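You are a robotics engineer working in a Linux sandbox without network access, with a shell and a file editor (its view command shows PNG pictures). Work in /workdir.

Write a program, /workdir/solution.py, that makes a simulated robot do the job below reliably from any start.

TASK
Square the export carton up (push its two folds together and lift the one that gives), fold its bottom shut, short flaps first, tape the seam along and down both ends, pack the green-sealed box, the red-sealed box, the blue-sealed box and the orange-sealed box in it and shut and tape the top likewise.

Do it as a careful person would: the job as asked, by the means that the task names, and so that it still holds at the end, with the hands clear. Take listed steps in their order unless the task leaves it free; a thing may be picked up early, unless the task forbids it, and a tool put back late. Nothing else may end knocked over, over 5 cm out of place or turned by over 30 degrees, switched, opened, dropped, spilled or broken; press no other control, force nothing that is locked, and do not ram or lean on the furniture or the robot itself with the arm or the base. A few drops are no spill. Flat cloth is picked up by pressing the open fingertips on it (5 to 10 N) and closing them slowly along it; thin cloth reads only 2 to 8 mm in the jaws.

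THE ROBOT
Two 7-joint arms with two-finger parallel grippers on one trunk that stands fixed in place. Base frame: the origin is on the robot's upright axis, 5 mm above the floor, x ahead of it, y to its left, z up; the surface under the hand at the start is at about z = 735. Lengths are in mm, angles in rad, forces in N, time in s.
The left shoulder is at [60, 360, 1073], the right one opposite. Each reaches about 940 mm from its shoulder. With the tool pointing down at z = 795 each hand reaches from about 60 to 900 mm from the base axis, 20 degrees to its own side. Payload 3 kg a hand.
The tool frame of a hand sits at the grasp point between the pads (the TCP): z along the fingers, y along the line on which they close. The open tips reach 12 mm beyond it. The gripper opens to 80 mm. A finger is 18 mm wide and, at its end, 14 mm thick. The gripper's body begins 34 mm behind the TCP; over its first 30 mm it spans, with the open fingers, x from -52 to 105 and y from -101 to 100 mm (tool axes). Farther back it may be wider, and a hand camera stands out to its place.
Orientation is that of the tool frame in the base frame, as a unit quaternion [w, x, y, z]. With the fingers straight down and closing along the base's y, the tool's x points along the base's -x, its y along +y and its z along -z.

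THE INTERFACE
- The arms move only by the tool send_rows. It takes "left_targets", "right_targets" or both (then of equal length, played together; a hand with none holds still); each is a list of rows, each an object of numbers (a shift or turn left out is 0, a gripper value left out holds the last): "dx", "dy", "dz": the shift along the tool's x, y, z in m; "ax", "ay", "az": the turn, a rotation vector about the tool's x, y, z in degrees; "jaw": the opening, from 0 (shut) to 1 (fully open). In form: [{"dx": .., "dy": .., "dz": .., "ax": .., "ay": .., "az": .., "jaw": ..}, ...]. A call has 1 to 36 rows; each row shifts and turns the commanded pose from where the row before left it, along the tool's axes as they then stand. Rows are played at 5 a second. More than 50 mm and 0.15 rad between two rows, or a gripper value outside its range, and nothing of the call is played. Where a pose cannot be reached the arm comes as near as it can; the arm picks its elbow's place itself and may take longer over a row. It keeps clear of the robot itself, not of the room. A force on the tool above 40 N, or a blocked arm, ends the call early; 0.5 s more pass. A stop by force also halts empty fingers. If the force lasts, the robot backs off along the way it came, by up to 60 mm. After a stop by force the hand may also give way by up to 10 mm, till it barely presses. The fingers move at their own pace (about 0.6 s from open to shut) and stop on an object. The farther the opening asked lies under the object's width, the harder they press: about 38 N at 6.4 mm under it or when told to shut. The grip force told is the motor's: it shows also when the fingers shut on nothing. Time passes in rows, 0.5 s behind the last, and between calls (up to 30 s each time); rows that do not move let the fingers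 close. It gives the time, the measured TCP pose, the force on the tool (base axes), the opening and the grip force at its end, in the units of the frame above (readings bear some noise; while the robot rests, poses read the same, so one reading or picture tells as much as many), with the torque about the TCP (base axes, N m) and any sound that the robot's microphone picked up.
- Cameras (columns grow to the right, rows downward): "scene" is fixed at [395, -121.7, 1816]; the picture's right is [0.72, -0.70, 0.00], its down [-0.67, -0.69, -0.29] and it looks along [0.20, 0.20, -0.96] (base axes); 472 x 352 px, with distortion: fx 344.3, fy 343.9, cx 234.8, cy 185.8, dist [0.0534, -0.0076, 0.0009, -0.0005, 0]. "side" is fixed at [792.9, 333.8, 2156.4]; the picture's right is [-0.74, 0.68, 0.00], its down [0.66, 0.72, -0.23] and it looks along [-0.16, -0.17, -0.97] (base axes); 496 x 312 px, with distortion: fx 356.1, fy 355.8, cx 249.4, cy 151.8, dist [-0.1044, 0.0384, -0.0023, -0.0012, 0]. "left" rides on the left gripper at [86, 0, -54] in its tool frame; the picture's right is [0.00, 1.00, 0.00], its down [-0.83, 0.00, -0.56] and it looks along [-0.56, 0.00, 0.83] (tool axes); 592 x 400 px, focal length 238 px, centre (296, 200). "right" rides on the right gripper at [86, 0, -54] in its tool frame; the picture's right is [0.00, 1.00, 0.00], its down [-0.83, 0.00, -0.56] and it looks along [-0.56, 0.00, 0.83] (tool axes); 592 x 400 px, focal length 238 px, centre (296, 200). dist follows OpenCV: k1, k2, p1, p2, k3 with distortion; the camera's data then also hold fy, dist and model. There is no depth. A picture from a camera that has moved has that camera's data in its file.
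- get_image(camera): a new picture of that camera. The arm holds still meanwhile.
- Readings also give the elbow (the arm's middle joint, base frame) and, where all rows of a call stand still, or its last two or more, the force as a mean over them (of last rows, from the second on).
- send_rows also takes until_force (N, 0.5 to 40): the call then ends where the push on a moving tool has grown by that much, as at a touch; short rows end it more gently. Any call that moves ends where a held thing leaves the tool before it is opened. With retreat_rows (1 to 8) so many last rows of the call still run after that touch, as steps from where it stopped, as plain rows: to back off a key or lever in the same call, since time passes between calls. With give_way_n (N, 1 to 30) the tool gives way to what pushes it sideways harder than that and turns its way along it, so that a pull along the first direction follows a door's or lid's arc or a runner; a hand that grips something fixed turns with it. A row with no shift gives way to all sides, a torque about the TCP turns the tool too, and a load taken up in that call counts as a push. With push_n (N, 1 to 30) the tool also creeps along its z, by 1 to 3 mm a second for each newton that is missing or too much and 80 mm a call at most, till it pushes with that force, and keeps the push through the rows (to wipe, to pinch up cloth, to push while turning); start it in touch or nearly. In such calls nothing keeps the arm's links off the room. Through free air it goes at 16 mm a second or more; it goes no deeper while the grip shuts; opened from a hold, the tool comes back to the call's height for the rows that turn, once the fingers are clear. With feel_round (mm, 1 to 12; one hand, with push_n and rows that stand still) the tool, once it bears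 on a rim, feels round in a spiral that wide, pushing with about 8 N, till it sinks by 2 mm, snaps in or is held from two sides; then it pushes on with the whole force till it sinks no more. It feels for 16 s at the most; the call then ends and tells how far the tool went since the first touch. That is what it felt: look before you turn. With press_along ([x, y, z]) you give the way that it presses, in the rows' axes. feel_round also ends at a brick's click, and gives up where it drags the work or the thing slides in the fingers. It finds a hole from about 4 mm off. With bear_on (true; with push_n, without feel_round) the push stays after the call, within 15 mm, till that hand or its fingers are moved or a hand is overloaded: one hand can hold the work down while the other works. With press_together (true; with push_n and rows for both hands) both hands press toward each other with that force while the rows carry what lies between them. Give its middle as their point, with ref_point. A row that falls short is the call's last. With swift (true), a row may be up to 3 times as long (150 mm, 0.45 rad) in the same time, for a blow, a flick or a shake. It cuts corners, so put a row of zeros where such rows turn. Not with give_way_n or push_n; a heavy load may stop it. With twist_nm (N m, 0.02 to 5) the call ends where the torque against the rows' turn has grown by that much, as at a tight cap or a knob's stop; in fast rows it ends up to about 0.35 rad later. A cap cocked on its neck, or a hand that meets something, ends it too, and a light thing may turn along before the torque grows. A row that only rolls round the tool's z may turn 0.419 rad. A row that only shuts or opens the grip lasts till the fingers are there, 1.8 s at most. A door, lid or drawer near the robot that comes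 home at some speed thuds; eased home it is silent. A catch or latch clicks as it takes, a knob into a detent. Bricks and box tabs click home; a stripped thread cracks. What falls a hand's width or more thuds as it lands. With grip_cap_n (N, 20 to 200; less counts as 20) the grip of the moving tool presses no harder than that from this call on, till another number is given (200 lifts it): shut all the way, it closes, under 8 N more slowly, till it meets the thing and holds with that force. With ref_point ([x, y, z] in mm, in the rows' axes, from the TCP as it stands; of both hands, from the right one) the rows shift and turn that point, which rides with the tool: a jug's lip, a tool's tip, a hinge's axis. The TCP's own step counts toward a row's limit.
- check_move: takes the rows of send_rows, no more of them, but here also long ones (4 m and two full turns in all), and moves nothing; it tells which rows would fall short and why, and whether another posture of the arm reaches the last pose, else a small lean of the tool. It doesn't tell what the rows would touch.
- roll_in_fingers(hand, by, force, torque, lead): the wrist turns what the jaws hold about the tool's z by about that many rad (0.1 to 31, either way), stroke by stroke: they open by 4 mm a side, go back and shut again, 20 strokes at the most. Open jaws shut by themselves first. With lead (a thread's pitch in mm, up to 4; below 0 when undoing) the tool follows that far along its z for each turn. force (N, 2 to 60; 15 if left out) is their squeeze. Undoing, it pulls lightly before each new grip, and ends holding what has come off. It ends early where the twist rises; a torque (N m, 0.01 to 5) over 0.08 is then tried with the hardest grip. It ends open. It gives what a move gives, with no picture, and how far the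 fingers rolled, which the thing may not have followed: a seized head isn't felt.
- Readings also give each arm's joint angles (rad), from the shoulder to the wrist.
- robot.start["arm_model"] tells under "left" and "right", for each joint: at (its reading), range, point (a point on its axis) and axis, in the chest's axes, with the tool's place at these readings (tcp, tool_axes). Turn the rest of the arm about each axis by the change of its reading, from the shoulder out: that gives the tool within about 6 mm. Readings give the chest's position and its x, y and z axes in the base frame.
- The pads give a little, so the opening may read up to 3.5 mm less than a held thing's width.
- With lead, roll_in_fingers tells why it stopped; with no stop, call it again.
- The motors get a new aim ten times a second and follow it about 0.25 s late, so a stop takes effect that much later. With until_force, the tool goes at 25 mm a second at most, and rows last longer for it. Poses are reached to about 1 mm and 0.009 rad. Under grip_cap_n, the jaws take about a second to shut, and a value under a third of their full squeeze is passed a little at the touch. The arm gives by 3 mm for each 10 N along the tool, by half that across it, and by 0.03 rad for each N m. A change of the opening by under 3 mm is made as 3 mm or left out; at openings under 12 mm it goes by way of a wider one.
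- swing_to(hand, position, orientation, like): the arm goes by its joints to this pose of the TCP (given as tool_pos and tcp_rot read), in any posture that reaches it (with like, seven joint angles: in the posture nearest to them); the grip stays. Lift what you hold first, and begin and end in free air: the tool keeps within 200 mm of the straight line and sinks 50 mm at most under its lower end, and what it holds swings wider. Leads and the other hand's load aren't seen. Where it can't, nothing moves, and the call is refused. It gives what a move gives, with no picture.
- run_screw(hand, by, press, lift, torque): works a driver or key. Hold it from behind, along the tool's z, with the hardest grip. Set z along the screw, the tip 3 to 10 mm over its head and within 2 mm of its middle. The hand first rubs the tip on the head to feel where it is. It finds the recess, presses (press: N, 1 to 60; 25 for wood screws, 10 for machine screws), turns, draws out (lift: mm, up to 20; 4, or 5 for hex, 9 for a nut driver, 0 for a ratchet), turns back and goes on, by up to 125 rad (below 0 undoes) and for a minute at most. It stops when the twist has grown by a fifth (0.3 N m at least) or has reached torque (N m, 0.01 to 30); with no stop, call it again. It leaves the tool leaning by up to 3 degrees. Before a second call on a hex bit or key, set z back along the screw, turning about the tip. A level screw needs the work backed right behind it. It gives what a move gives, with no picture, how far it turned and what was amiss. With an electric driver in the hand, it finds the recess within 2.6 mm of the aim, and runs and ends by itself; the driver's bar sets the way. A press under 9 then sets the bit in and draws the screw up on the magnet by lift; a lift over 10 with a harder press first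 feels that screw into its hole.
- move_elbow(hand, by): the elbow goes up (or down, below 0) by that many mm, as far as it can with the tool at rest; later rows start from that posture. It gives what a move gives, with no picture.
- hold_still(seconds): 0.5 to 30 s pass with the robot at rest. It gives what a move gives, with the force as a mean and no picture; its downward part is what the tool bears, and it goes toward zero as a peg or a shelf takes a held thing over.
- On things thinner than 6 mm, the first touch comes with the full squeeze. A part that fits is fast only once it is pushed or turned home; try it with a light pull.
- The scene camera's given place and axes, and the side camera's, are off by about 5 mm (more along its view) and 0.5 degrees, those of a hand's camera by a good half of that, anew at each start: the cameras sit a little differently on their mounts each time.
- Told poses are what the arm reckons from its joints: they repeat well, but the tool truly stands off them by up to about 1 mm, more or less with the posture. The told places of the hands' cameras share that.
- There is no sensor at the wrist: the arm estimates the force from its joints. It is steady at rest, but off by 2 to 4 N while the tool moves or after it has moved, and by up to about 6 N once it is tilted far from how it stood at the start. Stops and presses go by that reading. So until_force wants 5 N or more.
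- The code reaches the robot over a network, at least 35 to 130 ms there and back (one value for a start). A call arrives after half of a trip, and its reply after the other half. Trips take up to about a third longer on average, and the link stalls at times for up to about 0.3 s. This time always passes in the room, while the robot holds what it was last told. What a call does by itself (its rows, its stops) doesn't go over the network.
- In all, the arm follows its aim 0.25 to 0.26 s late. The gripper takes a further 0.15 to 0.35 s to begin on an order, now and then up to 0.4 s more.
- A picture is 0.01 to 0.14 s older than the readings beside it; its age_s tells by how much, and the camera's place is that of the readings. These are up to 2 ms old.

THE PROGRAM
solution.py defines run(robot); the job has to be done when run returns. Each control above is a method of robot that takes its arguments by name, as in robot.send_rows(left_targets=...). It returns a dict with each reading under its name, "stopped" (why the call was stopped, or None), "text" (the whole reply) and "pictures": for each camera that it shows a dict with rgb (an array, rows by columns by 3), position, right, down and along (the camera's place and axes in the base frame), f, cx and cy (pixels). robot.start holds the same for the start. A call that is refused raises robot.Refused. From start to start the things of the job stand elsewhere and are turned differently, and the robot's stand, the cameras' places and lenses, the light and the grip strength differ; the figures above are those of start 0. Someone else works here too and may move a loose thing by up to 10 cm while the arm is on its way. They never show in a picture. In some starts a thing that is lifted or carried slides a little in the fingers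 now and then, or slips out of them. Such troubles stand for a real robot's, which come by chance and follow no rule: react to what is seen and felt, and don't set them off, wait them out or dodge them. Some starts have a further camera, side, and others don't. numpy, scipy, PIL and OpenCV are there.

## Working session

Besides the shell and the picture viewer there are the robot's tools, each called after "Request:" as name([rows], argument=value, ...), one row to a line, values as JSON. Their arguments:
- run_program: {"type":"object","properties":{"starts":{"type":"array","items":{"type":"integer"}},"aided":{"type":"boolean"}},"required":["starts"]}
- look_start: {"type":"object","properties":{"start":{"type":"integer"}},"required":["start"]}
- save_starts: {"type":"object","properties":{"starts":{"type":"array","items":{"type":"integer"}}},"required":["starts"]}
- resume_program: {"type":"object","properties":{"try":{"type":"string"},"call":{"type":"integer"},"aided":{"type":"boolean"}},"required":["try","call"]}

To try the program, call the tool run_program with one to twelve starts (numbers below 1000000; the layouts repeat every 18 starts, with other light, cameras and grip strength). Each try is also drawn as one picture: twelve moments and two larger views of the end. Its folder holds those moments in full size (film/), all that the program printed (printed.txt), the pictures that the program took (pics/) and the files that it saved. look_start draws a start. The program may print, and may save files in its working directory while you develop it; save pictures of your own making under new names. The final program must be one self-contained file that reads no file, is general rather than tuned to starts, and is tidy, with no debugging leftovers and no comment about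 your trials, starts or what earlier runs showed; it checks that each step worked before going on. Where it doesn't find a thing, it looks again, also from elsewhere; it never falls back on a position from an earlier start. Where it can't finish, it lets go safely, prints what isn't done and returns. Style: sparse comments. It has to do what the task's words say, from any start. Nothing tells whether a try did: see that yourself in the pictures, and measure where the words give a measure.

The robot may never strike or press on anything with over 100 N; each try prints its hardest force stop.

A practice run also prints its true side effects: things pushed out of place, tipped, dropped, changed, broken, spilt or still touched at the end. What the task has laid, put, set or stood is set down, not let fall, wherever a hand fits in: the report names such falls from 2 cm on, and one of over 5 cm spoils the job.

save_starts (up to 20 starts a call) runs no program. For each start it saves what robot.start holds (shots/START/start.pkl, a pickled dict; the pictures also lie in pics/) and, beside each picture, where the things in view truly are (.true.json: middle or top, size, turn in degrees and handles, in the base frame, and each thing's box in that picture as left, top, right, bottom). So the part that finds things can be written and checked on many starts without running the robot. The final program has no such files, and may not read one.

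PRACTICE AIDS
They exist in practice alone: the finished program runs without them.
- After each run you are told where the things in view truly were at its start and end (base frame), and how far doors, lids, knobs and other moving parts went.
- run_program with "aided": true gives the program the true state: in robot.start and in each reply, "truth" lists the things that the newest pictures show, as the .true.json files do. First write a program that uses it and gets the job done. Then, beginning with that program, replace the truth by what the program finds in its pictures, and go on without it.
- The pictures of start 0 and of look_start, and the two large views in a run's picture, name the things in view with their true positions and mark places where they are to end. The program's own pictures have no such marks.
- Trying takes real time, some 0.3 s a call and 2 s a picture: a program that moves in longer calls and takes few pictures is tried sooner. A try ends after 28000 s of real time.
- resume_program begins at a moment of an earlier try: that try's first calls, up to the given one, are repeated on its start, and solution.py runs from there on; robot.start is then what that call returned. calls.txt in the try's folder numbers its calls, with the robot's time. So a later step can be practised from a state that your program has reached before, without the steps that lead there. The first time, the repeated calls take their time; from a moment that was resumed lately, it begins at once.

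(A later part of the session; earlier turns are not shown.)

```bash
cd /workdir && cat src/g_job.py
```

```text
# ---------------------------------------------------------------- the job

def flap_folds(bottom=(0, 0), top=(0, 0)):
    """Folds of all flaps from those of each end's long and short ones."""
    return vec(*bottom, *bottom, *top, *top)


class Job:
    def __init__(self, robot):
        self.hands = Hands(robot)
        self.eyes = {hand: Eye() for hand in SIDES}
        self.table = 738.0
        self.tries, self.failures = 0, (Trouble, robot.Refused)
        self.lie, self.carton, self.folds = "flat", None, flap_folds()
        self.gun, self.gun_home, self.boxes = None, None, {}
        self.gun_seat, self.gun_slide = np.zeros((2, 2))
        self.gun_taken, self.tape_laid = False, False
        self.survey, self.room, self.work = [], None, None
        self.bearings = itertools.cycle((120, 40, 170, 80, 0))

    @property
    def bench(self):
        return Site(z=self.table)

    @property
    def site(self):
        return Site(*self.carton[:3], self.table)

    @property
    def rim(self):
        return RIM_UPRIGHT if self.lie == "upright" else RIM_OVER

    def move(self, **ways):
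        return self.hands.move(self.site, **ways)

    def shots(self, *hands):
        return [Shot(self.hands.robot.get_image(camera=hand)["pictures"][hand], self.eyes[hand],
                     self.hands.pose(hand) + (self.hands.jaw(hand),)) for hand in hands or SIDES]

    def overview(self, *hands):
        """Go to where the cameras see the whole table; to another such place at each new try."""
        shift = (vec(0, 0, 0), vec(-60, 50, -30), vec(40, -60, -20))[self.tries % 3]
        goals = {hand: (vec(505, 100 + 200 * SIDES[hand], 400) + shift, leaning(-X, -14), 80) for hand in hands or SIDES}
        self.hands.travel(self.bench, 370, **goals)

    def park_right(self):
        self.hands.travel(self.bench, 370, right=(vec(520, -360, 370), leaning(-X, 0), 80))

    def stations(self):
        self.hands.travel(self.site, self.rim + 130,
                          **both(lambda side: station(rot(Z, 15 * (self.tries % 2)) @ Y * side, self.rim)))

    def see_carton(self, *hands):
        """Measure the carton afresh and tell how far it has moved."""
        shots, model, flat = self.shots(*hands), carton_model(self.lie, self.table), self.lie == "flat"
        guesses = [np.r_[self.carton[:4], 0, self.folds]] + [self.carton] * (not self.folded())

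        def fitted(guess):
            square = abs(wrap(guess[5:], 90)) < 5
            return fit(shots, "brown", model, guess, np.r_[20, 20, 8, 4, 0, np.where(square, 0 if flat else 2.5, 10)])

        if flat:
            guesses += [np.r_[self.carton[:3], corner, 0, self.folds] for corner in (15, 30, 45)]
        reach, turns = (260, range(-84, 85, 6)) if flat or self.tries else (130, range(-36, 37, 6))
        searched = (search(shots, "brown", model, guess, reach, turns, 10) for guess in guesses)
        state, match = self.carton, 0
        for found in map(fitted, itertools.chain(guesses, searched)):
            state, match = found if found[1] > match + 0.06 else (state, match)
            if match > 0.7:
                break
        require(match > (0.6 if flat else 0.3), f"the carton does not look as it should (match {match:.2f})")
        moved = np.linalg.norm((state - self.carton)[:3] * vec(1, 1, 3))
        if len(shots) > 1 or moved > 12:
            self.carton = state
        return moved

    @staticmethod
    def close_in(go, see):
        """Approach a thing until it is still where it was last seen."""
        for _ in range(4):
            go()
            if see() < 15:
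                return
        raise Trouble("a thing keeps moving")

    def inspect(self):
        self.close_in(self.stations, self.see_carton)

    def squeeze(self):
        return (self.hands.read("left", "force") - self.hands.read("right", "force")) @ self.site.axes / 2

    def feel_down(self, hand, depth, force=8):
        return self.hands.move(**{hand: raised(self.hands.aim[hand], -depth)}, step=2, until_force=force)

    # finding the things

    def find_carton(self):
        self.overview()
        shots, model = self.shots(), carton_model("flat", self.table)
        spread = np.r_[30, 30, 10, 0, 10, np.zeros(8)]
        guess = search(shots, "brown", model, np.r_[580, 130, 0, 2.1, 0, self.folds], 340, range(-220, -40, 6))
        state, match = fit(shots, "brown", model, guess, spread)
        require(match > 0.35, "no flat carton is in view")
        state[2] = max(state[2] - vec(0, 180), key=lambda turn: slot_depth(shots, vec(*state[:2], turn, self.table + state[4])))
        middle = (vec(*state[:2], 0) + vec(520, 80, 0)) / 2
        for bearing, aside, lean in ((130, 70, -8), (70, 10, 0)):
            self.hands.move(self.bench, **both(
                lambda side: viewing(middle + side * aside * Y, rot(Z, side * bearing) @ X, lean, 400)))
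            shots += self.shots()
        state = self.calibrate(shots, state, spread)
        self.carton, self.survey = state, shots
        self.press_on_carton(dragging_hands(None, state, state))
        self.table = self.hands.pose("left")[0][2] - TIP - FLAT_TOP
        self.overview("left")
        self.calibrate(shots, state, spread * (np.arange(13) < 3))

    def calibrate(self, shots, guess, spread):
        eyes = list(self.eyes.values())
        state, match = fit(shots, "brown", carton_model("flat", self.table), guess, spread, eyes)
        require(match > 0.85, "the views of the flat carton disagree")
        for eye, mount in zip(eyes, state[13:].reshape(2, 6)):
            eye.mount = mount
        self.table += state[4]
        return np.r_[state[:4], 0, self.folds]

    def see_gun(self, reach=130):
        def model(state):
            return Site(*state, self.table).world(gun_faces())

        shots = self.shots("left")
        guess = vec(660, 490, 0) if self.gun is None else self.gun
        state = fit(shots, "red", model, search(shots, "red", model, guess, reach, range(-48, 49, 8), 8), (9, 9, 5))[0]
        require(gun_likeness(shots, Site(*state, self.table), FACE_UP) > 0.6, "the tape gun is not in view")
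        self.gun = state
        self.survey += shots
        return np.linalg.norm((state - guess) * vec(1, 1, 3))

    def over_gun(self):
        self.hands.travel(self.bench, 330, left=viewing(vec(*self.gun[:2], 30) - 35 * Y, rot(Z, 55) @ X, -20, 290))

    def find_gun(self):
        self.hands.travel(self.bench, 370, left=viewing(vec(620 + 60 * (self.tries % 3), 370, 0), -X, -8, 500))
        self.see_gun(280)
        self.close_in(self.over_gun, self.see_gun)
        self.gun_home = self.gun
        self.overview("left")

    def view_from_above(self, hand, point):
        out = unit((self.hands.models[hand].points[0] - point) * FLAT)
        views = [viewing(self.bench.local(point), out, lean, 290 + 30 * (self.tries % 4)) for lean in range(-15, 31, 5)]
        view = max(views, key=lambda pose: min(self.spare(hand, [self.bench.pose(pose)]), 10))
        self.hands.travel(self.bench, 330, **{hand: view})

    def spare(self, hand, poses):
        return min(self.hands.models[hand].posture(pose)[1] for pose in poses)

    def find_boxes(self):
        self.overview("right")
        shots = self.shots("right")
        near, _, score = max((find_box(shots, seal, vec(650, -150, self.table + BOX_TOP), 350) for seal in SEALS),
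                             key=lambda found: found[2])
        require(score > 0.3, "no sealed box is in view")
        self.view_from_above("right", near)
        shots = self.shots("right")
        for seal in SEALS:
            self.see_box(shots, seal, near, 260)
        self.survey += shots
        self.overview("right")

    def see_box(self, shots, seal, near, reach):
        top, turn, score = find_box(shots, seal, near, reach)
        require(score > 0.35, f"the {seal}-sealed box is not in view")
        self.boxes[seal] = fit_box(shots[0], top, turn)
        return np.linalg.norm(top - near)

    def map_room(self):
        tops, turns = zip(*self.boxes.values())
        stand = Site(*np.mean(tops, axis=0)[:2], turns[1], self.table)
        self.room = Room(self.survey, self.table, carton_model("flat", self.table)(self.carton),
                         Site(*self.gun, self.table), stand)
        self.work = work_place(self.room, self.hands.models)

    # squaring the carton up

    def press_on_carton(self, tips):
        hover = {hand: raised(tip, 170) for hand, tip in tips.items()}
        hover.setdefault("right", viewing(0 * Z, rot(Z, -120 - self.carton[2]) @ X, 15, 560))
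        self.close_in(lambda: self.hands.travel(self.site, 200, **hover), self.see_carton)
        self.move(**{hand: raised(tip, 35) for hand, tip in tips.items()}, step=20)
        for hand in tips:
            require(self.feel_down(hand, 50), "the fingertip did not meet the carton")

    def make_room(self):
        """Slide the flat carton to where both hands fit beside its folds."""
        for _ in range(6):
            self.overview()
            self.see_carton()
            here = self.carton[:3]
            goal = opening_place(self.room, self.hands.models, here)
            if (goal == here).all():
                return
            via = slide_via(self.room, here, goal)
            goal = goal if np.linalg.norm(via - here) < 35 else via
            tips = dragging_hands(self.room, here, goal)
            self.press_on_carton(tips)
            if np.linalg.norm(self.carton[:3] - here) < 15:
                held = {hand: (self.site.local(self.hands.aim[hand][0]) - 4 * Z, tip[1]) for hand, tip in tips.items()}
                way = [Site(*place, self.table) for place in np.linspace(self.carton[:3], goal + unit(goal - here) * 3, 6)]
                self.carton[:3] += 0.75 * (goal - here)
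                self.hands.move(**{hand: [site.pose(pose) for site in way] for hand, pose in held.items()}, step=8, turn=2)
        raise Trouble("the flat carton would not slide clear")

    def open_carton(self):
        """Push the folds together, lift the one that gives and pinch it."""
        near, far = -HALF_FLAT * X, HALF_FLAT * X
        self.close_in(lambda: self.hands.travel(self.site, 220, left=pusher(near + vec(90, 0, 220), 20),
                                                right=lifter(far + vec(0, 0, 220), 12, 60)), self.see_carton)

        def hinged(corner, press):
            rising = far + (BOARD + WIDTH * sin(corner)) * Z
            sliding = far - (LENGTH + WIDTH * cos(corner)) * X
            return (pusher(sliding + press * X, np.interp(corner, (20, 70), (5, 43))),
                    lifter(rising - press * unit(rising - sliding - 2 * Z), 12, 60))

        def tilted(corner, rise, jaw, press=1):
            span = LENGTH * slope(rise) + WIDTH * slope(rise + corner)
            rising, lean = far + vec(-2.5 * rise, 0, 6 + span[2]), 25 + rise / 4.5
            hook = lifter(rising - 24 * slope(90 - lean) + 2 * X, lean, jaw)
            return (pusher(rising * FLAT + (press - span[0]) * X, min(43, 8 + rise)),
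                    astride(rising, corner, rise, lean, jaw) if rise > 20 else hook)

        def follow(pairs, **pace):
            self.move(**dict(zip(SIDES, map(list, zip(*pairs)))), **pace)

        self.move(left=[pusher(near + vec(-10, 0, 80), 5), pusher(near + vec(-5, 0, 25), 5)],
                  right=[lifter(far + vec(10, 0, 90), 12, 60), lifter(far + vec(10, 0, 55), 12, 60)], step=20)
        self.move(left=pusher(near + vec(-4, 0, 1), 5), step=5)
        if self.carton[3] < 9:
            self.move(right=lifter(far + vec(4, 0, 8), 12, 60), step=6)
            press = 13
            for _ in range(2):
                self.move(left=pusher(near + vec(press, 0, -1), 5), right=lifter(far + vec(-press, 0, 10), 12, 60), step=2)
                press = min(press + (self.squeeze() @ X + 33.5) / 3, 19)
            follow([hinged(corner, np.interp(corner, (8, 22, 45, 60), (press, 12, 6, 4)))
                    for corner in (4, 8, 14, 22, 32, 45, 60)], step=5, turn=3)
            follow([hinged(*stage) for stage in ((45, 3), (30, 3), (20, 3), (18, -10))], step=6)
        self.move(right=[lifter(far + vec(8, 0, 25), 18, 58), lifter(far + vec(-6, 0, 14), 25, 56)], step=5)
        self.move(left=hinged(10, 16)[0], step=3)
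        follow([tilted(22, 0, 50, 12)], step=5)
        require(self.squeeze() @ X < -4, "the fold slipped off the finger")
        follow([tilted(*stage) for stage in ((30, 8, 45, 4), (34, 18, 40), (34, 28, 34), (32, 40, 28))], step=7)
        backing = self.site.local(self.hands.aim["left"][0])
        pinch = tilted(32, 40, 28)[1][:2] + (0,)
        follow([((backing - 2 * i * X, leaning(X, -43)), pinch) for i in range(6)], grip_cap_n=20)
        self.hands.loaded.add("right")
        self.move(right=raised(pinch, 25), step=3)
        require(5 < self.hands.jaw("right") < 22, "the carton's fold is not in the fingers")
        self.move(left=pusher(vec(-150, 0, 100), 20), right=lifter(vec(110, 0, 380), 0, 0), step=15)

    def square_up(self):
        """Stand the opened sleeve on one fold and press the other down past square, so that it stays square."""
        self.make_room()
        self.open_carton()
        place = squaring_place(self.room, self.hands.models, self.work)
        spot, hands = Site(*place, self.table), self.hands
        aside = self.site.pose(pusher(vec(-200, 0, 360), 0))
        hands.move(left=[aside, (vec(600, max(aside[0][1], 380), aside[0][2]), aside[1])])
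        hands.move(spot, right=[lifter(380 * Z, 0, 0), lifter(350 * Z, 0, 0)], step=20)
        require(self.feel_down("right", 50, 6) and hands.jaw("right") > 5, "the sleeve did not come down on its fold")
        hands.release("right", 34)

        def diamond(corner):
            span = LENGTH * X + WIDTH * slope(corner)
            top, rise = np.linalg.norm(span) * Z, 90 - np.degrees(np.arctan2(span[2], span[0]))
            if corner < 75:
                return top - PALM * Z, lifter(top, 0, 0)[1], 14 + 100 * sin(corner / 2) / cos(corner / 2)
            return astride(top - Z, corner, rise, (90 - rise - corner / 2) * 0.6, np.interp(corner, (80, 120), (76, 30)))

        hands.move(spot, right=[diamond(corner) for corner in (25, 35, 45, 55, 65)], step=2)
        hands.move(spot, right=[diamond(corner) for corner in (80, 90, 100, 110, 120, 135)], step=5)
        hands.wait(12)
        hands.move(spot, right=[astride(vec(-WIDTH, 0, BOARD) + LENGTH * slope(180 - corner), corner, 180 - corner, -10, 30)
                                for corner in (125, 110, 95, 85)], step=8)
        self.lie = "lying"
        self.carton = np.r_[spot.world(-WIDTH / 2 * X)[:2], place[2], 91, 0, self.folds]

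    def stand_up(self):
        """Tip the sleeve onto its top flaps by one bottom flap and turn it to the place of work."""
        hands, edge = self.hands, 149 * Y
        self.overview("right")
        self.see_carton()
        require(abs(self.carton[3] - 90) < 12, "the sleeve did not stay square")
< truncated lines 293-429 >
...  require(abs(self.gun_slide).max() < 15, "the gun slid too far in the fingers")

    def put_gun_back(self):
        hands, home = self.hands, Site(*self.gun_home, self.table)
        self.gun = self.gun_home
        if np.linalg.norm(home.local(hands.aim["left"][0])) > 180:
            hands.swing("left", self.gun_aloft())
        self.hover_over_gun(np.clip(self.see_gun_slide()[0] - 15, 0, 20))
        hands.move(home, left=raised(on_gun(), -1), step=5, until_force=20)
        hands.release("left", 50)
        hands.move(home, left=raised(on_gun(), 100) + (80,), step=20)
        require(self.see_gun() < 50, "the gun did not stay where it was put")
        self.gun_taken = False
        hands.swing("left", self.gun_aloft())

    def see_fallen_gun(self):
        """How the gun lies, and whether that is sure. If it is not found, the next look goes elsewhere."""
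        for _ in range(3):
            point, shots = vec(*self.gun[:2], self.table + 170), []
            for aside in min(70, self.room.within(self.room.wall, point) - 170) - vec(0, 140):
                self.view_from_above("left", point + aside * Y)
                shots += self.shots("left")
                shots[-1].leave_out(carton_model(self.lie, self.table)(self.carton))
            lie, self.gun, likeness = find_fallen_gun(shots, self.gun, self.table)
            if likeness < 0.25:
                self.gun = self.site.world(rot(Z, next(self.bearings)) @ X * 260) * FLAT
            elif likeness > 0.65 or np.linalg.norm((self.gun - point)[:2]) < 60:
                return lie, likeness > 0.55
        raise Trouble("the tape gun is not in view")

    def drag_gun(self, lie, shift):
        """Press the fingertips on the roll and draw it along; a gun on edge topples that way."""
        hands, top = self.hands, Site(*self.gun).world(fallen(GUN_ROLL, lie)) * FLAT + 55 * Z
        start = self.bench.pose(poking(self.room, hands.models["left"], [top + 70 * Z, top, top + shift]))
        hands.travel(Site(), self.table + 340, left=raised(start, 60))
        hands.move(left=start, step=12)
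        require(self.feel_down("left", 85), "the fingertips did not meet the gun")
        pressing = hands.aim["left"][0] - 3 * Z
        hands.move(left=[(pressing, start[1]), (pressing + shift, start[1])], step=8)
        self.gun = self.gun + shift

    def stand_gun_on_its_roll(self):
        hands, spot = self.hands, Site(*rolling_over_place(self.room, self.hands.models), self.table)
        hands.swing("left", spot.pose(raised(gun_on_its_roll(), 220)))
        hands.move(spot, left=raised(gun_on_its_roll(), 30), step=20)
        self.feel_down("left", 35, 6)
        hands.release("left", 80)
        hands.move(left=withdrawn(hands.aim["left"], 70), step=8)
        self.gun = spot.origin * FLAT

    def recover_gun(self):
        """Bring a gun that has slipped out of the fingers back to its place, face up."""
        self.inspect()
        self.park_right()
        self.room.blocks[:-1] = [(self.site, (-110, -80, 0), (110, 80, self.rim + 50))]
        for _ in range(10):
            lie, sure = self.see_fallen_gun()
            if sure and lie == FACE_UP and np.linalg.norm((self.gun - self.gun_home) * vec(1, 1, 2)) < 30:
                self.gun_taken = False
                return
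            shift = gun_shift(self.room, self.hands.models, self.gun, lie, 0 if sure else 80)
            if shift.any():
                self.drag_gun(lie, shift)
            elif lie in ON_EDGE:
                self.drag_gun(lie, rot(Z, self.gun[2]) @ Y * 90 * sin(lie[0]))
            else:
                self.hover_over_gun(height=300)
                self.grip_gun(lie)
                self.hands.rise(self.table + 340, step=20)
                (self.put_gun_back if lie == FACE_UP else self.stand_gun_on_its_roll)()
        raise Trouble("the tape gun could not be laid back")

    def roll(self, *track, step=3):
        """Take the roller through places (x, z, steep) in the plane of the seam."""
        self.move(left=[self.roller(*place) for place in track], step=step, turn=2)

    def stick(self, place, inward):
        """Roll to the place; dab it harder and harder unless the tape is heard to unroll."""
        dabs = [(place - 6 * inward, place + depth * inward, place - 6 * inward) for depth in range(6, 17, 2)]
        for track in [(place,)] + dabs:
            self.roll(*track, step=3 if len(track) == 1 else 45)
            heard, self.hands.heard = self.hands.heard, ""
            require("snap" not in heard, "the tape tore")
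            if "rip" in heard:
                return True
        return False

    def tape_wall(self, start, depths, steep):
        def twist():
            return self.hands.read("left", "torque") @ self.site.axes[:, 1]

        self.roll((start, depths[0], steep))
        end, free = np.sign(start), twist()
        for x in start - end * np.arange(1.5, 15, 1.5):
            self.roll((x, depths[0], steep))
            if end * (free - twist()) > 0.25:
                break
        for z in depths:
            require(self.stick(vec(x, z, steep), -end * X), "the tape does not stick to the carton's end")
            self.roll((x, z, steep))

    def tape_seam(self, places, z, free):
        """Keep up the roller's push along the seam, and give the height at which it ends."""
        stuck = [True]
        for x in places:
            stuck.append(self.stick(vec(x, z, np.interp(x, (-96, -55, 96), (95, 86, 56))), vec(0, -0.4, 0)))
            require(any(stuck[-2:]), "the tape does not stick to the seam")
            z += np.clip(0.3 * (self.hands.read("left", "force")[2] - free - 7.5), -1.2, 1.2)
        return z

    def draw_gun_off(self):
        place, turn = self.hands.aim["left"]
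        if abs(self.site.local(place)[1]) < 80 and turn[2, 2] > -0.5:
            off = 5 * np.sign(self.site.local(place)[0])
            self.hands.move(left=[(place + self.site.axes @ shift, turn) for shift in ((off, 20, 10), (off, 120, 45))], step=12)
            self.move(left=self.roller(0, 60, 90, 125), step=15)

    def lay_tape(self):
        """Roll the tape up the near end, along the seam and down the far end, and tip the gun onto its blade there."""
        hands, places = self.hands, np.linspace(-96, 96, 12)

        def holder(x, y, z):
            return holding_down(vec(x, y, self.rim + BOARD + z), *((-90, 45) if y else (-45, 30)))

        self.close_in(lambda: self.move(right=station(-Y, self.rim)), lambda: self.see_carton("right"))
        self.move(right=holder(40, 0, 80))
        self.move(right=holder(40, 0, -9), step=8)
        self.set_folds(90, 90)
        self.take_gun()
        hands.swing("left", self.gun_aloft())
        hands.swing("left", self.site.pose(self.roller(-135, 60, 90, 125)))
        self.check_gun()
        self.move(left=[self.roller(-135, 20, 90, 110), self.roller(-132, -20, 92, 60), self.roller(-128, -56, 95)], step=15)
        hands.heard = ""
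        self.tape_wall(-124, (-56, -32, -12), 95)
        self.roll((-119, 6, 95), (-112, 13, 95), (-101, 13, 95))
        free = hands.read("left", "force")[2]
        z = self.tape_seam(places[:3], 6, free)
        self.move(right=[holder(40, 0, 40), holder(0, -62, 25)], step=15)
        self.move(right=holder(0, -62, -9), step=5)
        self.tape_seam(places[3:], z, free)
        self.roll((102, 13, 56), (114, 13, 56), (124, 5, 56), (129, -8, 48))
        self.tape_wall(129, (-12, -32, -52), 40)
        self.roll((122, -52, 50), (118, -52, 63))
        self.tape_laid = True
        self.draw_gun_off()

    def tape(self):
        if self.gun_taken:
            self.recover_gun()
        if not self.tape_laid:
            self.bring_to_work()
            self.reach_for_gun()
            self.lay_tape()
            self.put_gun_back()
        self.tape_laid = False
        self.check_tape()

    def check_tape(self):
        self.inspect()
        self.hands.travel(self.site, self.rim + 130, **both(lambda side: over_end(self.rim, side)))
        shots = self.shots()
        self.stations()
        seam = grid(np.linspace(-88, 88, 6), (0,), (self.rim + BOARD,))
        require(np.max([tape_tint(shot, self.site, seam) for shot in shots], axis=0).min() > 0.15, "the seam is not taped over")
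        for shot, side in zip(shots, SIDES.values()):
            end = grid((-side * (LENGTH / 2 + BOARD),), (0,), self.rim - vec(15, 38))
            require(tape_tint(shot, self.site, end).min() > 0.06, "the tape does not run down both ends")

    # turning over and packing

    def turn_over(self):
        hands = self.hands
        self.bring_to_work()
        low, high = 101 * Z, 128 * Z

        def holds(middle, roll, gap):
            return both(lambda side: squeezing(side, middle, roll, gap))

        for hand, pose in holds(high + 170 * Z, 0, 50).items():
            hands.swing(hand, self.site.pose(pose))
        self.move(**holds(high + 60 * Z, 0, 20), step=20)
        self.move(**holds(high, 0, 15), step=20)
        self.move(**holds(high, 0, -4.5), step=4)
        require(self.squeeze() @ Y > 6, "the carton is not between the hands")
        air = vec(15, 0, 300)
        stages = [(high + 20 * Z, 0), (air, 0)] + [(air, roll) for roll in range(6, 181, 6)] + [(low + 15 * Z, 180)]
        self.move(**both(lambda side: [squeezing(side, *stage, -4.5) for stage in stages]), step=10)
        self.move(**holds(low - Z, 180, -4.5), step=2)
        self.lie = "upright"
        self.set_folds(0, 0)
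        self.move(**holds(low, 180, 15), step=4)
        self.move(**both(lambda side: [squeezing(side, low + 60 * Z, 180, 20), squeezing(side, air, 180, 50)]), step=20)
        for hand, side in SIDES.items():
            hands.swing(hand, self.site.pose(station(side * Y, self.rim + 30)))
        self.inspect()

    def plan_pick(self, seal):
        """The hand and its poses at the box, lifting it and over the carton; leant only as far as reach demands."""
        top, turn = self.boxes[seal]
        plans = []
        for hand, end, lean in itertools.product(("right", "left"), (0, 180), (0, 8, 16, 24)):
            out, offset = rot(Z, turn + end) @ X, 10 + 0.6 * lean
            grasp = top - offset * out, leaning(out, -lean)
            clear = grasp[0] + 145 * Z - 2 * lean * out
            reach = (clear - self.hands.models[hand].points[0]) * FLAT
            aloft = clear + 105 * Z - unit(reach) * max(0, np.linalg.norm(reach) - 680 - 2 * lean)
            way = [grasp, raised(grasp, 45), (clear, grasp[1]), (aloft, grasp[1])]
            forearm = abs(self.site.local(self.hands.models[hand].forearm(grasp)))
            gap = np.linalg.norm(np.maximum(forearm - (LENGTH / 2, WIDTH / 2, RIM_OVER), 0), axis=1).min() - 45
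            for out in (-X, X):
                inside = (lean / 2 - 4 - offset) * out + (BOX_TOP + 4) * Z, leaning(out, -lean)
                spare = self.spare(hand, way + [self.site.pose(raised(inside, up)) for up in (0, 246)])
                worth = min(spare, gap / 2 - 4, 12) - lean / 6 - 3 * (hand == "left") - out[0] / 4
                plans.append((worth, hand, way, inside))
        return max(plans, key=lambda plan: plan[0])[1:]

    def pack(self, seal):
        hands, count = self.hands, SEALS.index(seal)
        hand = self.plan_pick(seal)[0]
        other = "left" if hand == "right" else "right"
        hands.travel(self.site, 340, **{other: viewing(100 * Z, rot(Z, 20 * SIDES[other]) @ Y * SIDES[other], 20, 520)})
        self.close_in(lambda: self.view_from_above(hand, self.boxes[seal][0]),
                      lambda: self.see_box(self.shots(hand), seal, self.boxes[seal][0], 130))
        chosen, way, inside = self.plan_pick(seal)
        require(chosen == hand, "the box now lies better for the other hand")
        hands.swing(hand, way[3])
        hands.move(**{hand: [way[2] + (46,), way[1]]}, step=25)
        hands.move(**{hand: way[0]}, step=8)
        require(23 < hands.grip(hand, 20, 22) < 28, f"the {seal}-sealed box is not in the fingers")
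        hands.move(**{hand: way[1]}, step=8)
        hands.move(**{hand: way[2:]}, step=20)
        self.see_carton(other)

        def at(y, z):
            return inside[0] + vec(0, y, z), inside[1]

        # Each box first shoves those before it to the wall, then backs off to leave the fingers room.
        entry, shove = (-44, 60 - 25 * count) if count else (10, 10)
        final = shove - 21 if count else entry
        self.move(**{hand: [at(entry, 246), at(entry, 160)]}, step=25)
        self.move(**{hand: at(entry, 40)}, step=10)
        self.move(**{hand: [at(max(entry, -36), 14), at(shove, 14), at(final, 14)]}, step=5)
        self.feel_down(hand, 15)
        hands.release(hand, 29)
        self.move(**{hand: [at(final, 40), at(0, 170)]}, step=15)
        top, _, score = find_box(self.shots(hand), seal, self.site.world((BOX_TOP + 4) * Z), 70)
        require(score > 0.2, f"the {seal}-sealed box is not in the carton")

    def back_off(self):
        """Set down what is held and take both hands up."""
        hands = self.hands
        if self.gun_taken and "left" in hands.loaded:
            with contextlib.suppress(*self.failures):
                if hands.jaw("left") > 15:
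                    self.draw_gun_off()
                    self.park_right()
                    self.put_gun_back()
            if self.gun_taken:
                self.gun = hands.pose("left")[0] * FLAT
        for hand in list(hands.loaded):
            hands.loaded.discard(hand)
            if hands.jaw(hand) > 2:
                self.feel_down(hand, hands.aim[hand][0][2] - self.table - 25)
            hands.release(hand, hands.jaw(hand) + 20)
        hands.rise(self.table + 340, step=15)

    def attempt(self, name, step):
        for self.tries in range(6):
            try:
                step()
                return True
            except self.failures as trouble:
                print(f"Trying to {name}: {trouble}")
            for _ in range(3):
                with contextlib.suppress(*self.failures):
                    self.back_off()
                    break
        return False

    def steps(self):
        def shut(end):
            return [(f"fold the short {end} flaps", self.fold_short_flaps),
                    (f"fold the long {end} flaps", self.fold_long_flaps), (f"tape the {end}", self.tape)]

        return [("find the carton", self.find_carton), ("find the tape gun", self.find_gun),
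                ("find the boxes", self.find_boxes), ("choose a place to work", self.map_room),
                ("square the carton up", self.square_up), ("stand it bottom up", self.stand_up),
                ("spread the long bottom flaps", self.spread_long_flaps), *shut("bottom"),
                ("turn the carton over", self.turn_over), ("spread the long top flaps", self.spread_long_flaps),
                *[(f"pack the {seal}-sealed box", functools.partial(self.pack, seal)) for seal in SEALS], *shut("top")]
```

```bash
cd /workdir && cat src/a_base.py src/b_move.py src/e_poses.py src/h_run.py
```

```text
"""Erect a flat carton, tape its bottom, pack four sealed boxes in it and tape its top.

Lengths are in mm and angles in degrees. A pose is (position, rotation matrix[, jaw opening]).
"""
import contextlib
import functools
import itertools
import re

import cv2
import numpy as np
from scipy import ndimage
from scipy.spatial.transform import Rotation

X, Y, Z = np.eye(3)
FLAT = np.array([1.0, 1.0, 0.0])
SIDES = {"left": 1, "right": -1}
SEALS = ("green", "red", "blue", "orange")

LENGTH, WIDTH, HEIGHT, FLAP, BOARD = 209.5, 149.5, 151.0, 75.0, 3.5
HALF_FLAT, FLAT_TOP = (LENGTH + WIDTH) / 2, 13.1
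BOX_TOP = 130.0
TIP, PALM = 12.0, 34.0
CAMERA, CAMERA_VIEW = np.array([86.0, 0.0, -54.0]), np.array([-0.56, 0.0, 0.83])
RIM_OVER, RIM_UPRIGHT = FLAP + HEIGHT, HEIGHT + 1.2
GUN_WRIST = -190.0
GUN_HUB, GUN_GRIP, GUN_ROLLER = np.array([[37.0, 9.8, 53.4], [-40.0, -17.5, 29.0], [141.5, -50.5, 29.0]])
GUN_ROLL, GUN_HANDLE = np.array([[37.0, 9.8, 29.0], [-87.5, -17.5, 29.0]])
# Ways for the gun to lie: roll, pitch and the height of its middle.
FACE_UP, PLATE_UP, ON_EDGE = (0, 0, 29), (180, 3, 27), [(90, 7, 46), (-90, 22, 50), (-90, 0, 65), (-90, -20, 77)]


class Trouble(Exception):
    """A step did not work."""


def require(condition, otherwise):
    if not condition:
        raise Trouble(otherwise)


def vec(*values):
    return np.array(values, float)


def unit(v):
    return v / np.linalg.norm(v)


def sin(angle):
    return np.sin(np.radians(angle))


def cos(angle):
    return np.cos(np.radians(angle))


def heading(v):
    return np.degrees(np.arctan2(v[1], v[0]))


def wrap(angle, period=360):
    return (angle + period / 2) % period - period / 2


def rot(axis, angle):
    return Rotation.from_rotvec(axis * np.radians(angle)).as_matrix()


def frame(z, x):
    z = unit(z)
    x = unit(x - z * (z @ x))
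    return np.c_[x, np.cross(z, x), z]


def grid(*axes):
    return np.array(list(itertools.product(*axes)), float)


def raised(pose, by):
    return (pose[0] + Z * by,) + tuple(pose[1:])


def withdrawn(pose, by):
    return pose[0] - by * pose[1][:, 2], pose[1]


# ---------------------------------------------------------------- moving

class Site:
    """A frame that stands on the table."""

    def __init__(self, x=0.0, y=0.0, turn=0.0, z=0.0):
        self.origin, self.axes = vec(x, y, z), rot(Z, turn)

    def world(self, points):
        return self.origin + points @ self.axes.T

    def local(self, points):
        return (points - self.origin) @ self.axes

    def pose(self, pose):
        return (self.world(pose[0]), self.axes @ pose[1]) + tuple(pose[2:])


class ArmModel:
    def __init__(self, start, hand):
        model, chest = start["arm_model"][hand], vec(*start["chest position"])
        self.rest, self.limits = vec(*model["at"]), np.array(model["range"]).T
        self.points, self.axes = np.array(model["point"]) + chest, np.array([unit(vec(*a)) for a in model["axis"]])
        self.tool, self.tool_axes = vec(*model["tcp"]) + chest, np.array(model["tool_axes"]).T
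        self.roll_sign = np.sign(self.axes[6] @ self.tool_axes[:, 2])

    def forward(self, joints):
        turn, shift, points, axes = np.eye(3), np.zeros(3), [], []
        steps = Rotation.from_rotvec(self.axes * (joints - self.rest)[:, None]).as_matrix()
        for point, axis, step in zip(self.points, self.axes, steps):
            points.append(turn @ point + shift)
            axes.append(turn @ axis)
            shift, turn = shift + turn @ (point - step @ point), turn @ step
        return turn @ self.tool + shift, turn @ self.tool_axes, np.array(points), np.array(axes)

    def posture(self, pose, wrist=None):
        """Joint angles for the pose, and the degrees left to the nearest limit (below 0: no reach).

        The elbow is up, unless the last joint's angle is given.
        """
        bearing = heading(pose[0] - 200 * pose[1][:, 2] - self.points[0]) * self.axes[0, 2]
        if wrist is None:
            joints, free = np.radians(vec(bearing, 0, 0, 115, 0, 60, 0)), np.arange(7) != 2
            level = self.forward(joints)[1].T @ pose[1]
            joints[6] = self.roll_sign * np.arctan2(level[1, 0] - level[0, 1], level[0, 0] + level[1, 1])
        else:
            joints, free = np.radians(vec(bearing, 30, 0, 125, 0, 5, wrist)), np.arange(7) != 6
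        for _ in range(25):
            tool, turn, points, axes = self.forward(joints)
            miss = np.r_[(pose[0] - tool) / 300, Rotation.from_matrix(pose[1] @ turn.T).as_rotvec()]
            slopes = np.r_[np.cross(axes, tool - points).T / 300, axes.T] * free
            step = slopes.T @ np.linalg.solve(slopes @ slopes.T + 1e-3 * np.eye(6), miss)
            joints += step / max(1, abs(step).max() / 0.4)
            if abs(miss).max() < 1e-3:
                break
        middle = self.limits[:, 6].mean()
        joints[6] = middle + wrap(joints[6] - middle, 2 * np.pi)
        spare = np.degrees(np.r_[joints - self.limits[0], self.limits[1] - joints, joints[3] - 0.6].min())
        return joints, spare if abs(miss).max() < 0.005 else -20 - 100 * abs(miss).max()

    def forearm(self, pose):
        """Points about 45 mm under the skin of the forearm, which bulges towards the robot's middle."""
        _, _, points, axes = self.forward(self.posture(pose)[0])
        back, bulge = unit(points[3] - points[5]), -np.sign(self.points[0, 1]) * axes[5]
        return points[5] + np.array([(0, 0), (0, 80), (100, 70), (220, 0)]) @ (back, bulge)

    def lifted(self, pose, height, reach=760):
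        """The pose at no less than this height, shifted to or from the shoulder as far as the elbow demands."""
        place = np.maximum(pose[0], (-np.inf, -np.inf, height))
        arm = place - 210 * pose[1][:, 2] - self.points[0]
        excess = np.linalg.norm(arm) - np.clip(np.linalg.norm(arm), 255, reach) if place[2] > pose[0][2] else 0
        return place - 1.2 * excess * unit(arm * FLAT), pose[1]


class Hands:
    def __init__(self, robot):
        self.robot, self.reply = robot, robot.start
        self.models = {hand: ArmModel(robot.start, hand) for hand in SIDES}
        self.aim = {hand: self.pose(hand) for hand in SIDES}
        self.loaded = set()
        self.heard = ""

    def read(self, hand, name):
        return np.array(self.reply[f"{hand}_{name}"], float)

    def pose(self, hand):
        return self.read(hand, "tool_pos"), Rotation.from_quat(np.roll(self.read(hand, "tcp_rot"), -1)).as_matrix()

    def jaw(self, hand):
        return float(self.read(hand, "gripper_width"))

    def wait(self, seconds):
        self.reply = self.robot.hold_still(seconds=seconds)

    def paths(self, ways, step, turn):
        """Cut the hands' waypoints into equally many short steps; rolls go the way the wrist allows."""
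        paths = {hand: [self.aim[hand]] for hand in ways}
        wrists = {hand: model.roll_sign * (self.read(hand, "joint angles")[6] - model.limits[:, 6].mean())
                  for hand, model in self.models.items()}
        for i in range(max(map(len, ways.values()))):
            legs, count = {}, 1
            for hand, way in ways.items():
                start, goal = paths[hand][-1], way[min(i, len(way) - 1)]
                change = start[1].T @ goal[1]
                lean = np.cross(Z, change[:, 2])
                lean *= np.arctan2(np.linalg.norm(lean), change[2, 2]) / (np.linalg.norm(lean) + 1e-12)
                roll = (Rotation.from_rotvec(-lean) * Rotation.from_matrix(change)).as_rotvec()[2]
                if abs(roll) > 0.6 and abs(wrists[hand] + roll) > np.pi:
                    roll -= 2 * np.pi * np.sign(roll)
                wrists[hand] += roll
                legs[hand] = start, goal, lean, roll
                count = max(count, np.linalg.norm(goal[0] - start[0]) / step,
                            np.degrees(np.linalg.norm(lean + roll * Z)) / turn)
            for hand, (start, goal, lean, roll) in legs.items():
                for part in np.linspace(0, 1, int(np.ceil(count - 1e-6)) + 1)[1:]:
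                    change = Rotation.from_rotvec(lean * part) * Rotation.from_rotvec(Z * roll * part)
                    paths[hand].append((start[0] + (goal[0] - start[0]) * part, start[1] @ change.as_matrix()) + goal[2:])
        return {hand: path[1:] for hand, path in paths.items()}

    def rows(self, hand, path):
        rows = []
        for before, pose in zip([self.aim[hand]] + path, path):
            shift = (pose[0] - before[0]) @ before[1] / 1000
            turn = np.degrees(Rotation.from_matrix(before[1].T @ pose[1]).as_rotvec())
            values = np.r_[shift, turn, np.clip(pose[2:], 0, 80) / 80].tolist()
            rows.append(dict(zip(("dx", "dy", "dz", "ax", "ay", "az", "jaw"), values)))
        return rows

    def move(self, site=Site(), left=None, right=None, step=35, turn=7, **options):
        """Go through poses given in the site's frame. Tells whether an awaited touch ended the move."""
        ways = {hand: [site.pose(pose) for pose in (way if isinstance(way, list) else [way])]
                for hand, way in zip(SIDES, (left, right)) if way is not None}
        may_go_on = step <= 10 and "until_force" not in options
        for _ in range(12):
            paths = self.paths(ways, step, turn)
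            targets = {f"{hand}_targets": self.rows(hand, path[:36]) for hand, path in paths.items()}
            self.reply = self.robot.send_rows(**targets, **options)
            self.heard += self.reply["text"].partition("heard:")[2].split("\n")[0]
            stop, short = self.reply["stopped"] or "", re.search(r"out of reach.*", self.reply["text"])
            cut = stop or short and short.group()
            self.aim.update({hand: self.pose(hand) if cut else path[:36][-1][:2] for hand, path in paths.items()})
            if "as was asked" in stop:
                return True
            if "passed its limit" in stop and may_go_on:
                may_go_on = False
            elif stop and "left the tool" not in stop or any(f"({hand} hand)" in stop for hand in self.loaded):
                self.halt(stop)
            done = int(re.search(r"\d+", cut).group()) if cut else 36
            for hand, path in paths.items():
                give = (25 if path[done:] else 12) + 0.6 * np.linalg.norm(self.read(hand, "force"))
                if not stop and np.linalg.norm(self.pose(hand)[0] - path[:done][-1][0]) > give:
                    self.halt(f"the {hand} hand fell short of its pose")
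                ways[hand] = path[done:]
            if not all(ways.values()):
                return False
        return self.halt("the way is out of reach")

    def halt(self, reason):
        self.aim = {hand: self.pose(hand) for hand in SIDES}
        raise Trouble(reason)

    def swing(self, hand, pose, wrist=None):
        """Go through free air by the joints, so that the elbow ends where it should."""
        joints = self.models[hand].posture(pose, wrist)[0]
        if abs(joints - self.read(hand, "joint angles")).max() > 0.2:
            with contextlib.suppress(self.robot.Refused):
                self.reply = self.robot.swing_to(hand=hand, position=pose[0].tolist(), like=joints.tolist(),
                                                 orientation=np.roll(Rotation.from_matrix(pose[1]).as_quat(), 1).tolist())
                stop = self.reply["stopped"]
                self.aim[hand] = self.pose(hand) if stop else pose[:2]
                return require(not stop, stop)
        return self.move(**{hand: pose[:2]})

    def rise(self, height, hands=SIDES, **pace):
        ways = {hand: [self.models[hand].lifted(pose, min(pose[0][2] + 50, height), np.inf),
                       self.models[hand].lifted(pose, height)]
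                for hand, pose in self.aim.items() if hand in hands and pose[0][2] < height - 5}
        if ways:
            self.move(**ways, **pace)

    def travel(self, site, height, **goals):
        """Rise to a height over the table, go across and come down to the goals."""
        def room_for(hand):
            return min(np.linalg.norm(goals[hand][0] - pose[0]) for other, pose in self.aim.items() if other != hand)

        goals, height = {hand: site.pose(goal) for hand, goal in goals.items()}, site.origin[2] + height
        self.rise(height, goals)
        for hand in sorted(goals, key=room_for, reverse=True):
            self.swing(hand, self.models[hand].lifted(goals[hand], height))
        self.move(**goals)

    def grip(self, hand, force, jaw=0):
        self.move(**{hand: self.aim[hand] + (jaw,)}, grip_cap_n=force)
        self.loaded.add(hand)
        return self.jaw(hand)

    def release(self, hand, jaw):
        self.loaded.discard(hand)
        self.move(**{hand: [self.aim[hand] + (jaw,)] * 4})


def both(pose_for):
    return {hand: pose_for(side) for hand, side in SIDES.items()}


# ---------------------------------------------------------------- hand poses, each in its thing's frame

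def leaning(out, lean):
    """Fingers down, with the wrist leant and the camera turned towards out."""
    return frame(-Z * cos(lean) - out * sin(lean), out)


def viewing(target, out, lean, distance):
    turn = leaning(out, lean)
    return target - turn @ (CAMERA + distance * CAMERA_VIEW), turn, 80


def slope(angle):
    return vec(cos(angle), 0, sin(angle))


def pusher(fold, lean):
    """Both open fingers against the fold that stays on the table."""
    turn = leaning(X, -lean)
    return fold + (16 * sin(lean) + lean ** 2 / 600) * Z - turn @ vec(9, 0, TIP), turn, 80


def lifter(point, lean, jaw):
    """Jaws astride the fold that rises, the outer fingertip at the point."""
    turn = frame(-slope(90 - lean), Y)
    return point - turn @ vec(0, jaw / 2, TIP), turn, jaw


def astride(fold, corner, rise, lean, jaw):
    """One fingertip on each of the two walls that meet in the fold; the long one rises by rise."""
    short, long = -slope(corner + rise), -slope(rise)
    short_face, long_face = BOARD * slope(corner + rise - 90), BOARD * slope(rise + 90)
    depth = np.linalg.lstsq(np.c_[short, -long], jaw * slope(-lean) - short_face + long_face, rcond=None)[0][0]
    return lifter(fold + depth * short + short_face, lean, jaw)


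def tipping(edge, angle):
    """Pinching the upper flap of a sleeve that lies along y and is tipped up about its far lower edge."""
    turn = rot(-X, angle)
    return edge + turn @ vec(0, -276, LENGTH + 1.5 * BOARD), turn @ frame(Y, X)


def station(out, rim):
    return out * 150 + (rim + 160) * Z, leaning(out, 12), 80


def over_end(rim, side):
    out = rot(Z, 75) @ Y * side
    return out * 138 + (rim + 70) * Z, leaning(out, 0), 80


def on_flap(hinge, out, fold, radius, lean, inside=False, back=0):
    turn = leaning(out, lean)
    face, up = out * cos(fold) + Z * sin(fold), Z * cos(fold) - out * sin(fold)
    if not inside and fold < -lean:
        return hinge + FLAP * up + BOARD * face + turn @ vec(9 + back, 0, FLAP - radius - TIP), turn, 60
    face, back = (-face, back) if inside else (face, back + BOARD)
    return hinge + radius * up + back * face + turn @ vec(9 * np.sign(face @ turn[:, 0]), 0, -TIP), turn, 60


def in_long_flap(rim, side, fold, back=0):
    return on_flap(vec(0, side * WIDTH / 2, rim), side * Y, fold, 62, np.interp(fold, (-40, 0), (20, 14)), True, back)


def on_long_flap(rim, side, fold, back=0):
    radius = np.interp(fold, (-50, 0, 30, 90), (62, 52, 54, 42))
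    lean = np.interp(fold, (-15, 0, 40, 90), (0, 5, 18, 25))
    return on_flap(vec(-20 * side, side * WIDTH / 2, rim), side * Y, fold, radius, lean, back=back)


def on_short_flap(rim, side, fold, back=0):
    radius, lean = np.interp(fold, (50, 135, 165), (60, 40, 32)), np.interp(fold, (20, 100, 150), (6, 22, 12))
    return on_flap(vec(-side * LENGTH / 2, 0, rim - BOARD), -side * X, fold, radius, lean, back=back)


def on_walls(rim, side, inside, gap):
    """Fingertips inside the middle of a long wall, or outside and astride a corner."""
    if inside:
        return on_flap(vec(0, side * WIDTH / 2, rim), side * Y, 0, -13, 12, True, gap - 4)[:2] + (20,)
    corner = side * vec(LENGTH, WIDTH, 0) / 2 + rim * Z
    return on_flap(corner, side * unit(FLAT), 0, -16, 25, False, gap - 18)[:2] + (40,)


def holding_down(point, bearing, lean):
    turn = leaning(rot(Z, bearing) @ X, lean)
    return point - turn @ vec(9, 0, TIP), turn, 80


def squeezing(side, middle, roll, gap):
    """The left hand lies level and rolls the carton; the right one is its pivot."""
    wall = WIDTH / 2 + BOARD + gap
    if side < 0:
        turn = leaning(-Y, 45)
        return middle - wall * Y - turn @ vec(-9, 0, TIP), turn, 0
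    camera, dip = rot(Y, roll) @ -Z, -6 * cos(roll)
    turn = frame(-Y * cos(dip) - camera * sin(dip), camera)
    return middle + (wall + abs(9 * sin(dip))) * Y - turn @ (TIP * Z), turn, 60


def on_gun(droop=0, slide=0):
    return GUN_GRIP - slide * X, leaning(X, -16 - droop)


def on_fallen_gun(lie):
    """A plate that lies uppermost covers the usual place of the grip."""
    return fallen(on_gun(slide=20 * (lie == PLATE_UP))[0], lie), on_gun()[1]


def gun_on_its_roll():
    """Holding a gun that was picked up plate up, turned to stand on its roll with the handle clear of the table."""
    gun = rot(Y, 24) @ rot(X, -90)
    return 55 * Z + gun @ (on_gun(slide=20)[0] - GUN_ROLL), gun @ rot(X, 180) @ on_gun()[1]


def rolling(roller, steep, hold=on_gun()):
    """Holding the gun upright over the seam, its roller at the given point and its handle rising by steep.

    A low handle is also swung a little towards the arm, which would not reach it otherwise.
    """
    gun = rot(Z, np.interp(steep, (40, 56), (12, 0))) @ frame(Y, -slope(steep))
    return roller + gun @ (hold[0] - GUN_ROLLER) + 2.5 * Z, gun @ hold[1]



def run(robot):
    job = Job(robot)
    steps = job.steps()
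    for done, (name, step) in enumerate(steps):
        if not job.attempt(name, step):
            print("Not done:", "; ".join(name for name, _ in steps[done:]))
            return
    print("The carton is packed and taped.")
```

```bash
cd /workdir && sed -n 290,432p src/g_job.py
```

```text
        self.overview("right")
        self.see_carton()
        require(abs(self.carton[3] - 90) < 12, "the sleeve did not stay square")
        hands.travel(self.site, 370, right=viewing(vec(0, 30, 110), rot(Z, 20) @ Y, 5, 430))
        hands.travel(self.site, 340, left=raised(tipping(edge - 60 * Y, 0), 130)[:1] + (leaning(X, 0), 40))
        hands.swing("left", self.site.pose(raised(tipping(edge - 50 * Y, 0), 90)))
        self.close_in(lambda: self.move(left=tipping(edge - 50 * Y, 0)), lambda: self.see_carton("right"))
        edge = edge - LENGTH / 2 * cos(self.carton[3]) * X
        self.move(left=tipping(edge, 0), step=10)
        require(2 < hands.grip("left", 20) < 6, "the flap is not in the fingers")
        self.park_right()
        pivot = self.site.local(vec(*self.work[:2], self.table)) - 106 * Y
        self.move(left=[tipping(edge + (pivot - edge + 15 * Z) * part, 36 * part) for part in np.linspace(0, 1, 8)],
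                  step=12, turn=3)
        self.move(left=[tipping(pivot - 2 * Z, angle) for angle in (36, 45, 55, 65, 75, 85)] + [tipping(pivot, 90)],
                  step=6, turn=2)
        start = Site(*self.work[:2], self.carton[2] + 90, self.table)
        held = start.local(hands.aim["left"][0]), start.axes.T @ hands.aim["left"][1]
        way = [Site(*self.work[:2], turn, self.table) for turn in np.linspace(self.carton[2] + 90, self.work[2] + self.carton[3] - 90, 12)]
        hands.move(left=[site.pose(raised(held, 12)) for site in way] + [way[-1].pose(raised(held, 2))], step=8, turn=4)
        hands.release("left", 30)
        self.lie = "over"
        self.carton[:4] = *self.work, 90

    # flaps

    def set_folds(self, long, short):
        self.folds = flap_folds((long, short)) if self.lie == "over" else flap_folds((90, 90), (long, short))

    def folded(self):
        return abs(self.carton[5:] - self.folds).max() < 28

    def check_flaps(self, what):
        self.inspect()
        require(self.folded(), f"the {what} did not stay folded")

    def bring_to_work(self):
        """Look at the carton; if it has been moved, slide it back between the fingertips."""
        self.inspect()
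        if np.linalg.norm((self.carton[:3] - self.work) * vec(1, 1, 3)) < 16:
            return
        near, touching = (both(lambda side: on_walls(self.rim, side, self.folds.min() < 0, gap)) for gap in (16, 0))
        self.move(**{hand: [raised(pose, 100), pose, touching[hand]] for hand, pose in near.items()}, step=8)
        way = [Site(*place, self.table) for place in np.linspace(self.carton[:3], self.work, 6)]
        self.hands.move(**{hand: [site.pose(pose) for site in way] for hand, pose in touching.items()}, step=5, turn=2)
        self.carton[:3] = self.work
        self.move(**{hand: [pose, raised(pose, 100)] for hand, pose in near.items()}, step=12)
        self.inspect()

    def spread_long_flaps(self):
        """Crease the long flaps outward, out of the way of the short ones and of the hands."""
        self.inspect()
        rim = self.rim
        self.move(**both(lambda side: [raised(in_long_flap(rim, side, -30), 60), raised(in_long_flap(rim, side, 0, 10), 50),
                                       in_long_flap(rim, side, 0, 10)]), step=20)
        self.set_folds(-50, 0)
        self.move(**both(lambda side: [in_long_flap(rim, side, fold) for fold in range(-30, -91, -15)]), step=5)
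        self.hands.wait(3)
        self.move(**both(lambda side: [in_long_flap(rim, side, fold) for fold in (-60, -30)]), step=10)
        self.check_flaps("spread flaps")

    def fold_short_flaps(self):
        """Over an empty carton they are creased well past level; over the boxes there is no room for that."""
        self.bring_to_work()
        rim, empty = self.rim, self.lie == "over"
        folds = np.linspace(25, 150 if empty else 98, 9)
        self.move(**both(lambda side: [station(rot(Z, 45) @ Y * side, rim - 20), raised(on_short_flap(rim, side, 0, 15), 60),
                                       on_short_flap(rim, side, 0, 15)]), step=20)
        self.set_folds(-50, 85 if empty else 60)
        self.move(**both(lambda side: [on_short_flap(rim, side, fold) for fold in folds]), step=5)
        self.hands.wait(28)
        self.move(**both(lambda side: [on_short_flap(rim, side, fold) for fold in folds[-2:1:-2]]
                         + [raised(on_short_flap(rim, side, 0), 60), station(rot(Z, 45) @ Y * side, rim - 20)]), step=12)
        self.check_flaps("short flaps")

    def fold_long_flaps(self):
        self.bring_to_work()
        rim = self.rim
        above = both(lambda side: raised(on_long_flap(rim, side, -58, 15), 80))
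        beside = both(lambda side: on_long_flap(rim, side, -58, 15))
        rising = both(lambda side: [on_long_flap(rim, side, fold) for fold in (-40, -20, 0, 20, 40, 55)])
        if self.lie == "over":
            self.move(**above)
            self.move(**beside, step=20)
            self.move(**rising, step=5)
        else:
            # The left hand keeps the short flaps down until the first long one covers them.
            high, low, down = (holding_down(vec(0, 40, rim + height), 90, 20) for height in (90, 45, -2))
            self.move(left=[high, low], right=[above["right"], beside["right"]], step=20)
            self.move(left=down, step=5)
            self.move(right=rising["right"], step=5)
            self.move(left=[high, above["left"], beside["left"]], step=15)
            self.move(left=rising["left"], step=5)
        self.set_folds(50, 80)
        self.move(**both(lambda side: [on_long_flap(rim, side, fold) for fold in (70, 90)]), step=5)
        self.hands.wait(25)
        self.move(**both(lambda side: [on_long_flap(rim, side, fold) for fold in (60, 30)]), step=10)
        self.check_flaps("long flaps")

    # taping

    def roller(self, x, z, steep, y=0):
        return rolling(vec(x, y, self.rim + BOARD + z), steep, on_gun(*self.gun_slide))

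    def gun_aloft(self):
        return Site(self.gun[0] - 60, self.gun[1] - 90, 30, self.table).pose(raised(on_gun(), 280))

    def hover_over_gun(self, droop=0, height=100):
        pose = Site(*self.gun, self.table).pose(raised(on_gun(droop), height))
        joints, spare = self.hands.models["left"].posture(pose, GUN_WRIST)
        self.hands.swing("left", pose, GUN_WRIST if spare > 0 and abs(joints[2]) < 1.25 else None)

    def see_gun_slide(self):
        """How far the gun has drooped and slid in the fingers."""
        place, turn = self.hands.pose("left")
        *slide, match = find_gun_slide(self.shots("left")[0], lambda p: place + (p - GUN_GRIP) @ on_gun()[1] @ turn.T)
        return vec(*slide) if match > 0.6 else vec(50, 0)

    def reach_for_gun(self):
        self.close_in(self.over_gun, self.see_gun)
        self.hover_over_gun()

    def grip_gun(self, lie=FACE_UP):
        hands, rest, hold = self.hands, Site(*self.gun, self.table), on_fallen_gun(lie)
        hands.move(rest, left=raised(hold, 55) + (50,), step=20)
        hands.move(rest, left=hold, step=10)
        self.gun_taken = True
        require(abs(hands.grip("left", 200) - 22) < 3, "the gun's handle is not in the fingers")
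        self.gun_seat = self.see_gun_slide()
        hands.move(rest, left=raised(hold, 100), step=15)

    def take_gun(self):
        self.close_in(self.hover_over_gun, self.see_gun)
        self.gun_home = self.gun_home if self.tries else self.gun
        self.grip_gun()
        self.check_gun()

    def check_gun(self):
        self.gun_slide = self.see_gun_slide() - self.gun_seat
        require(abs(self.gun_slide).max() < 15, "the gun slid too far in the fingers")

    def put_gun_back(self):
        hands, home = self.hands, Site(*self.gun_home, self.table)
```

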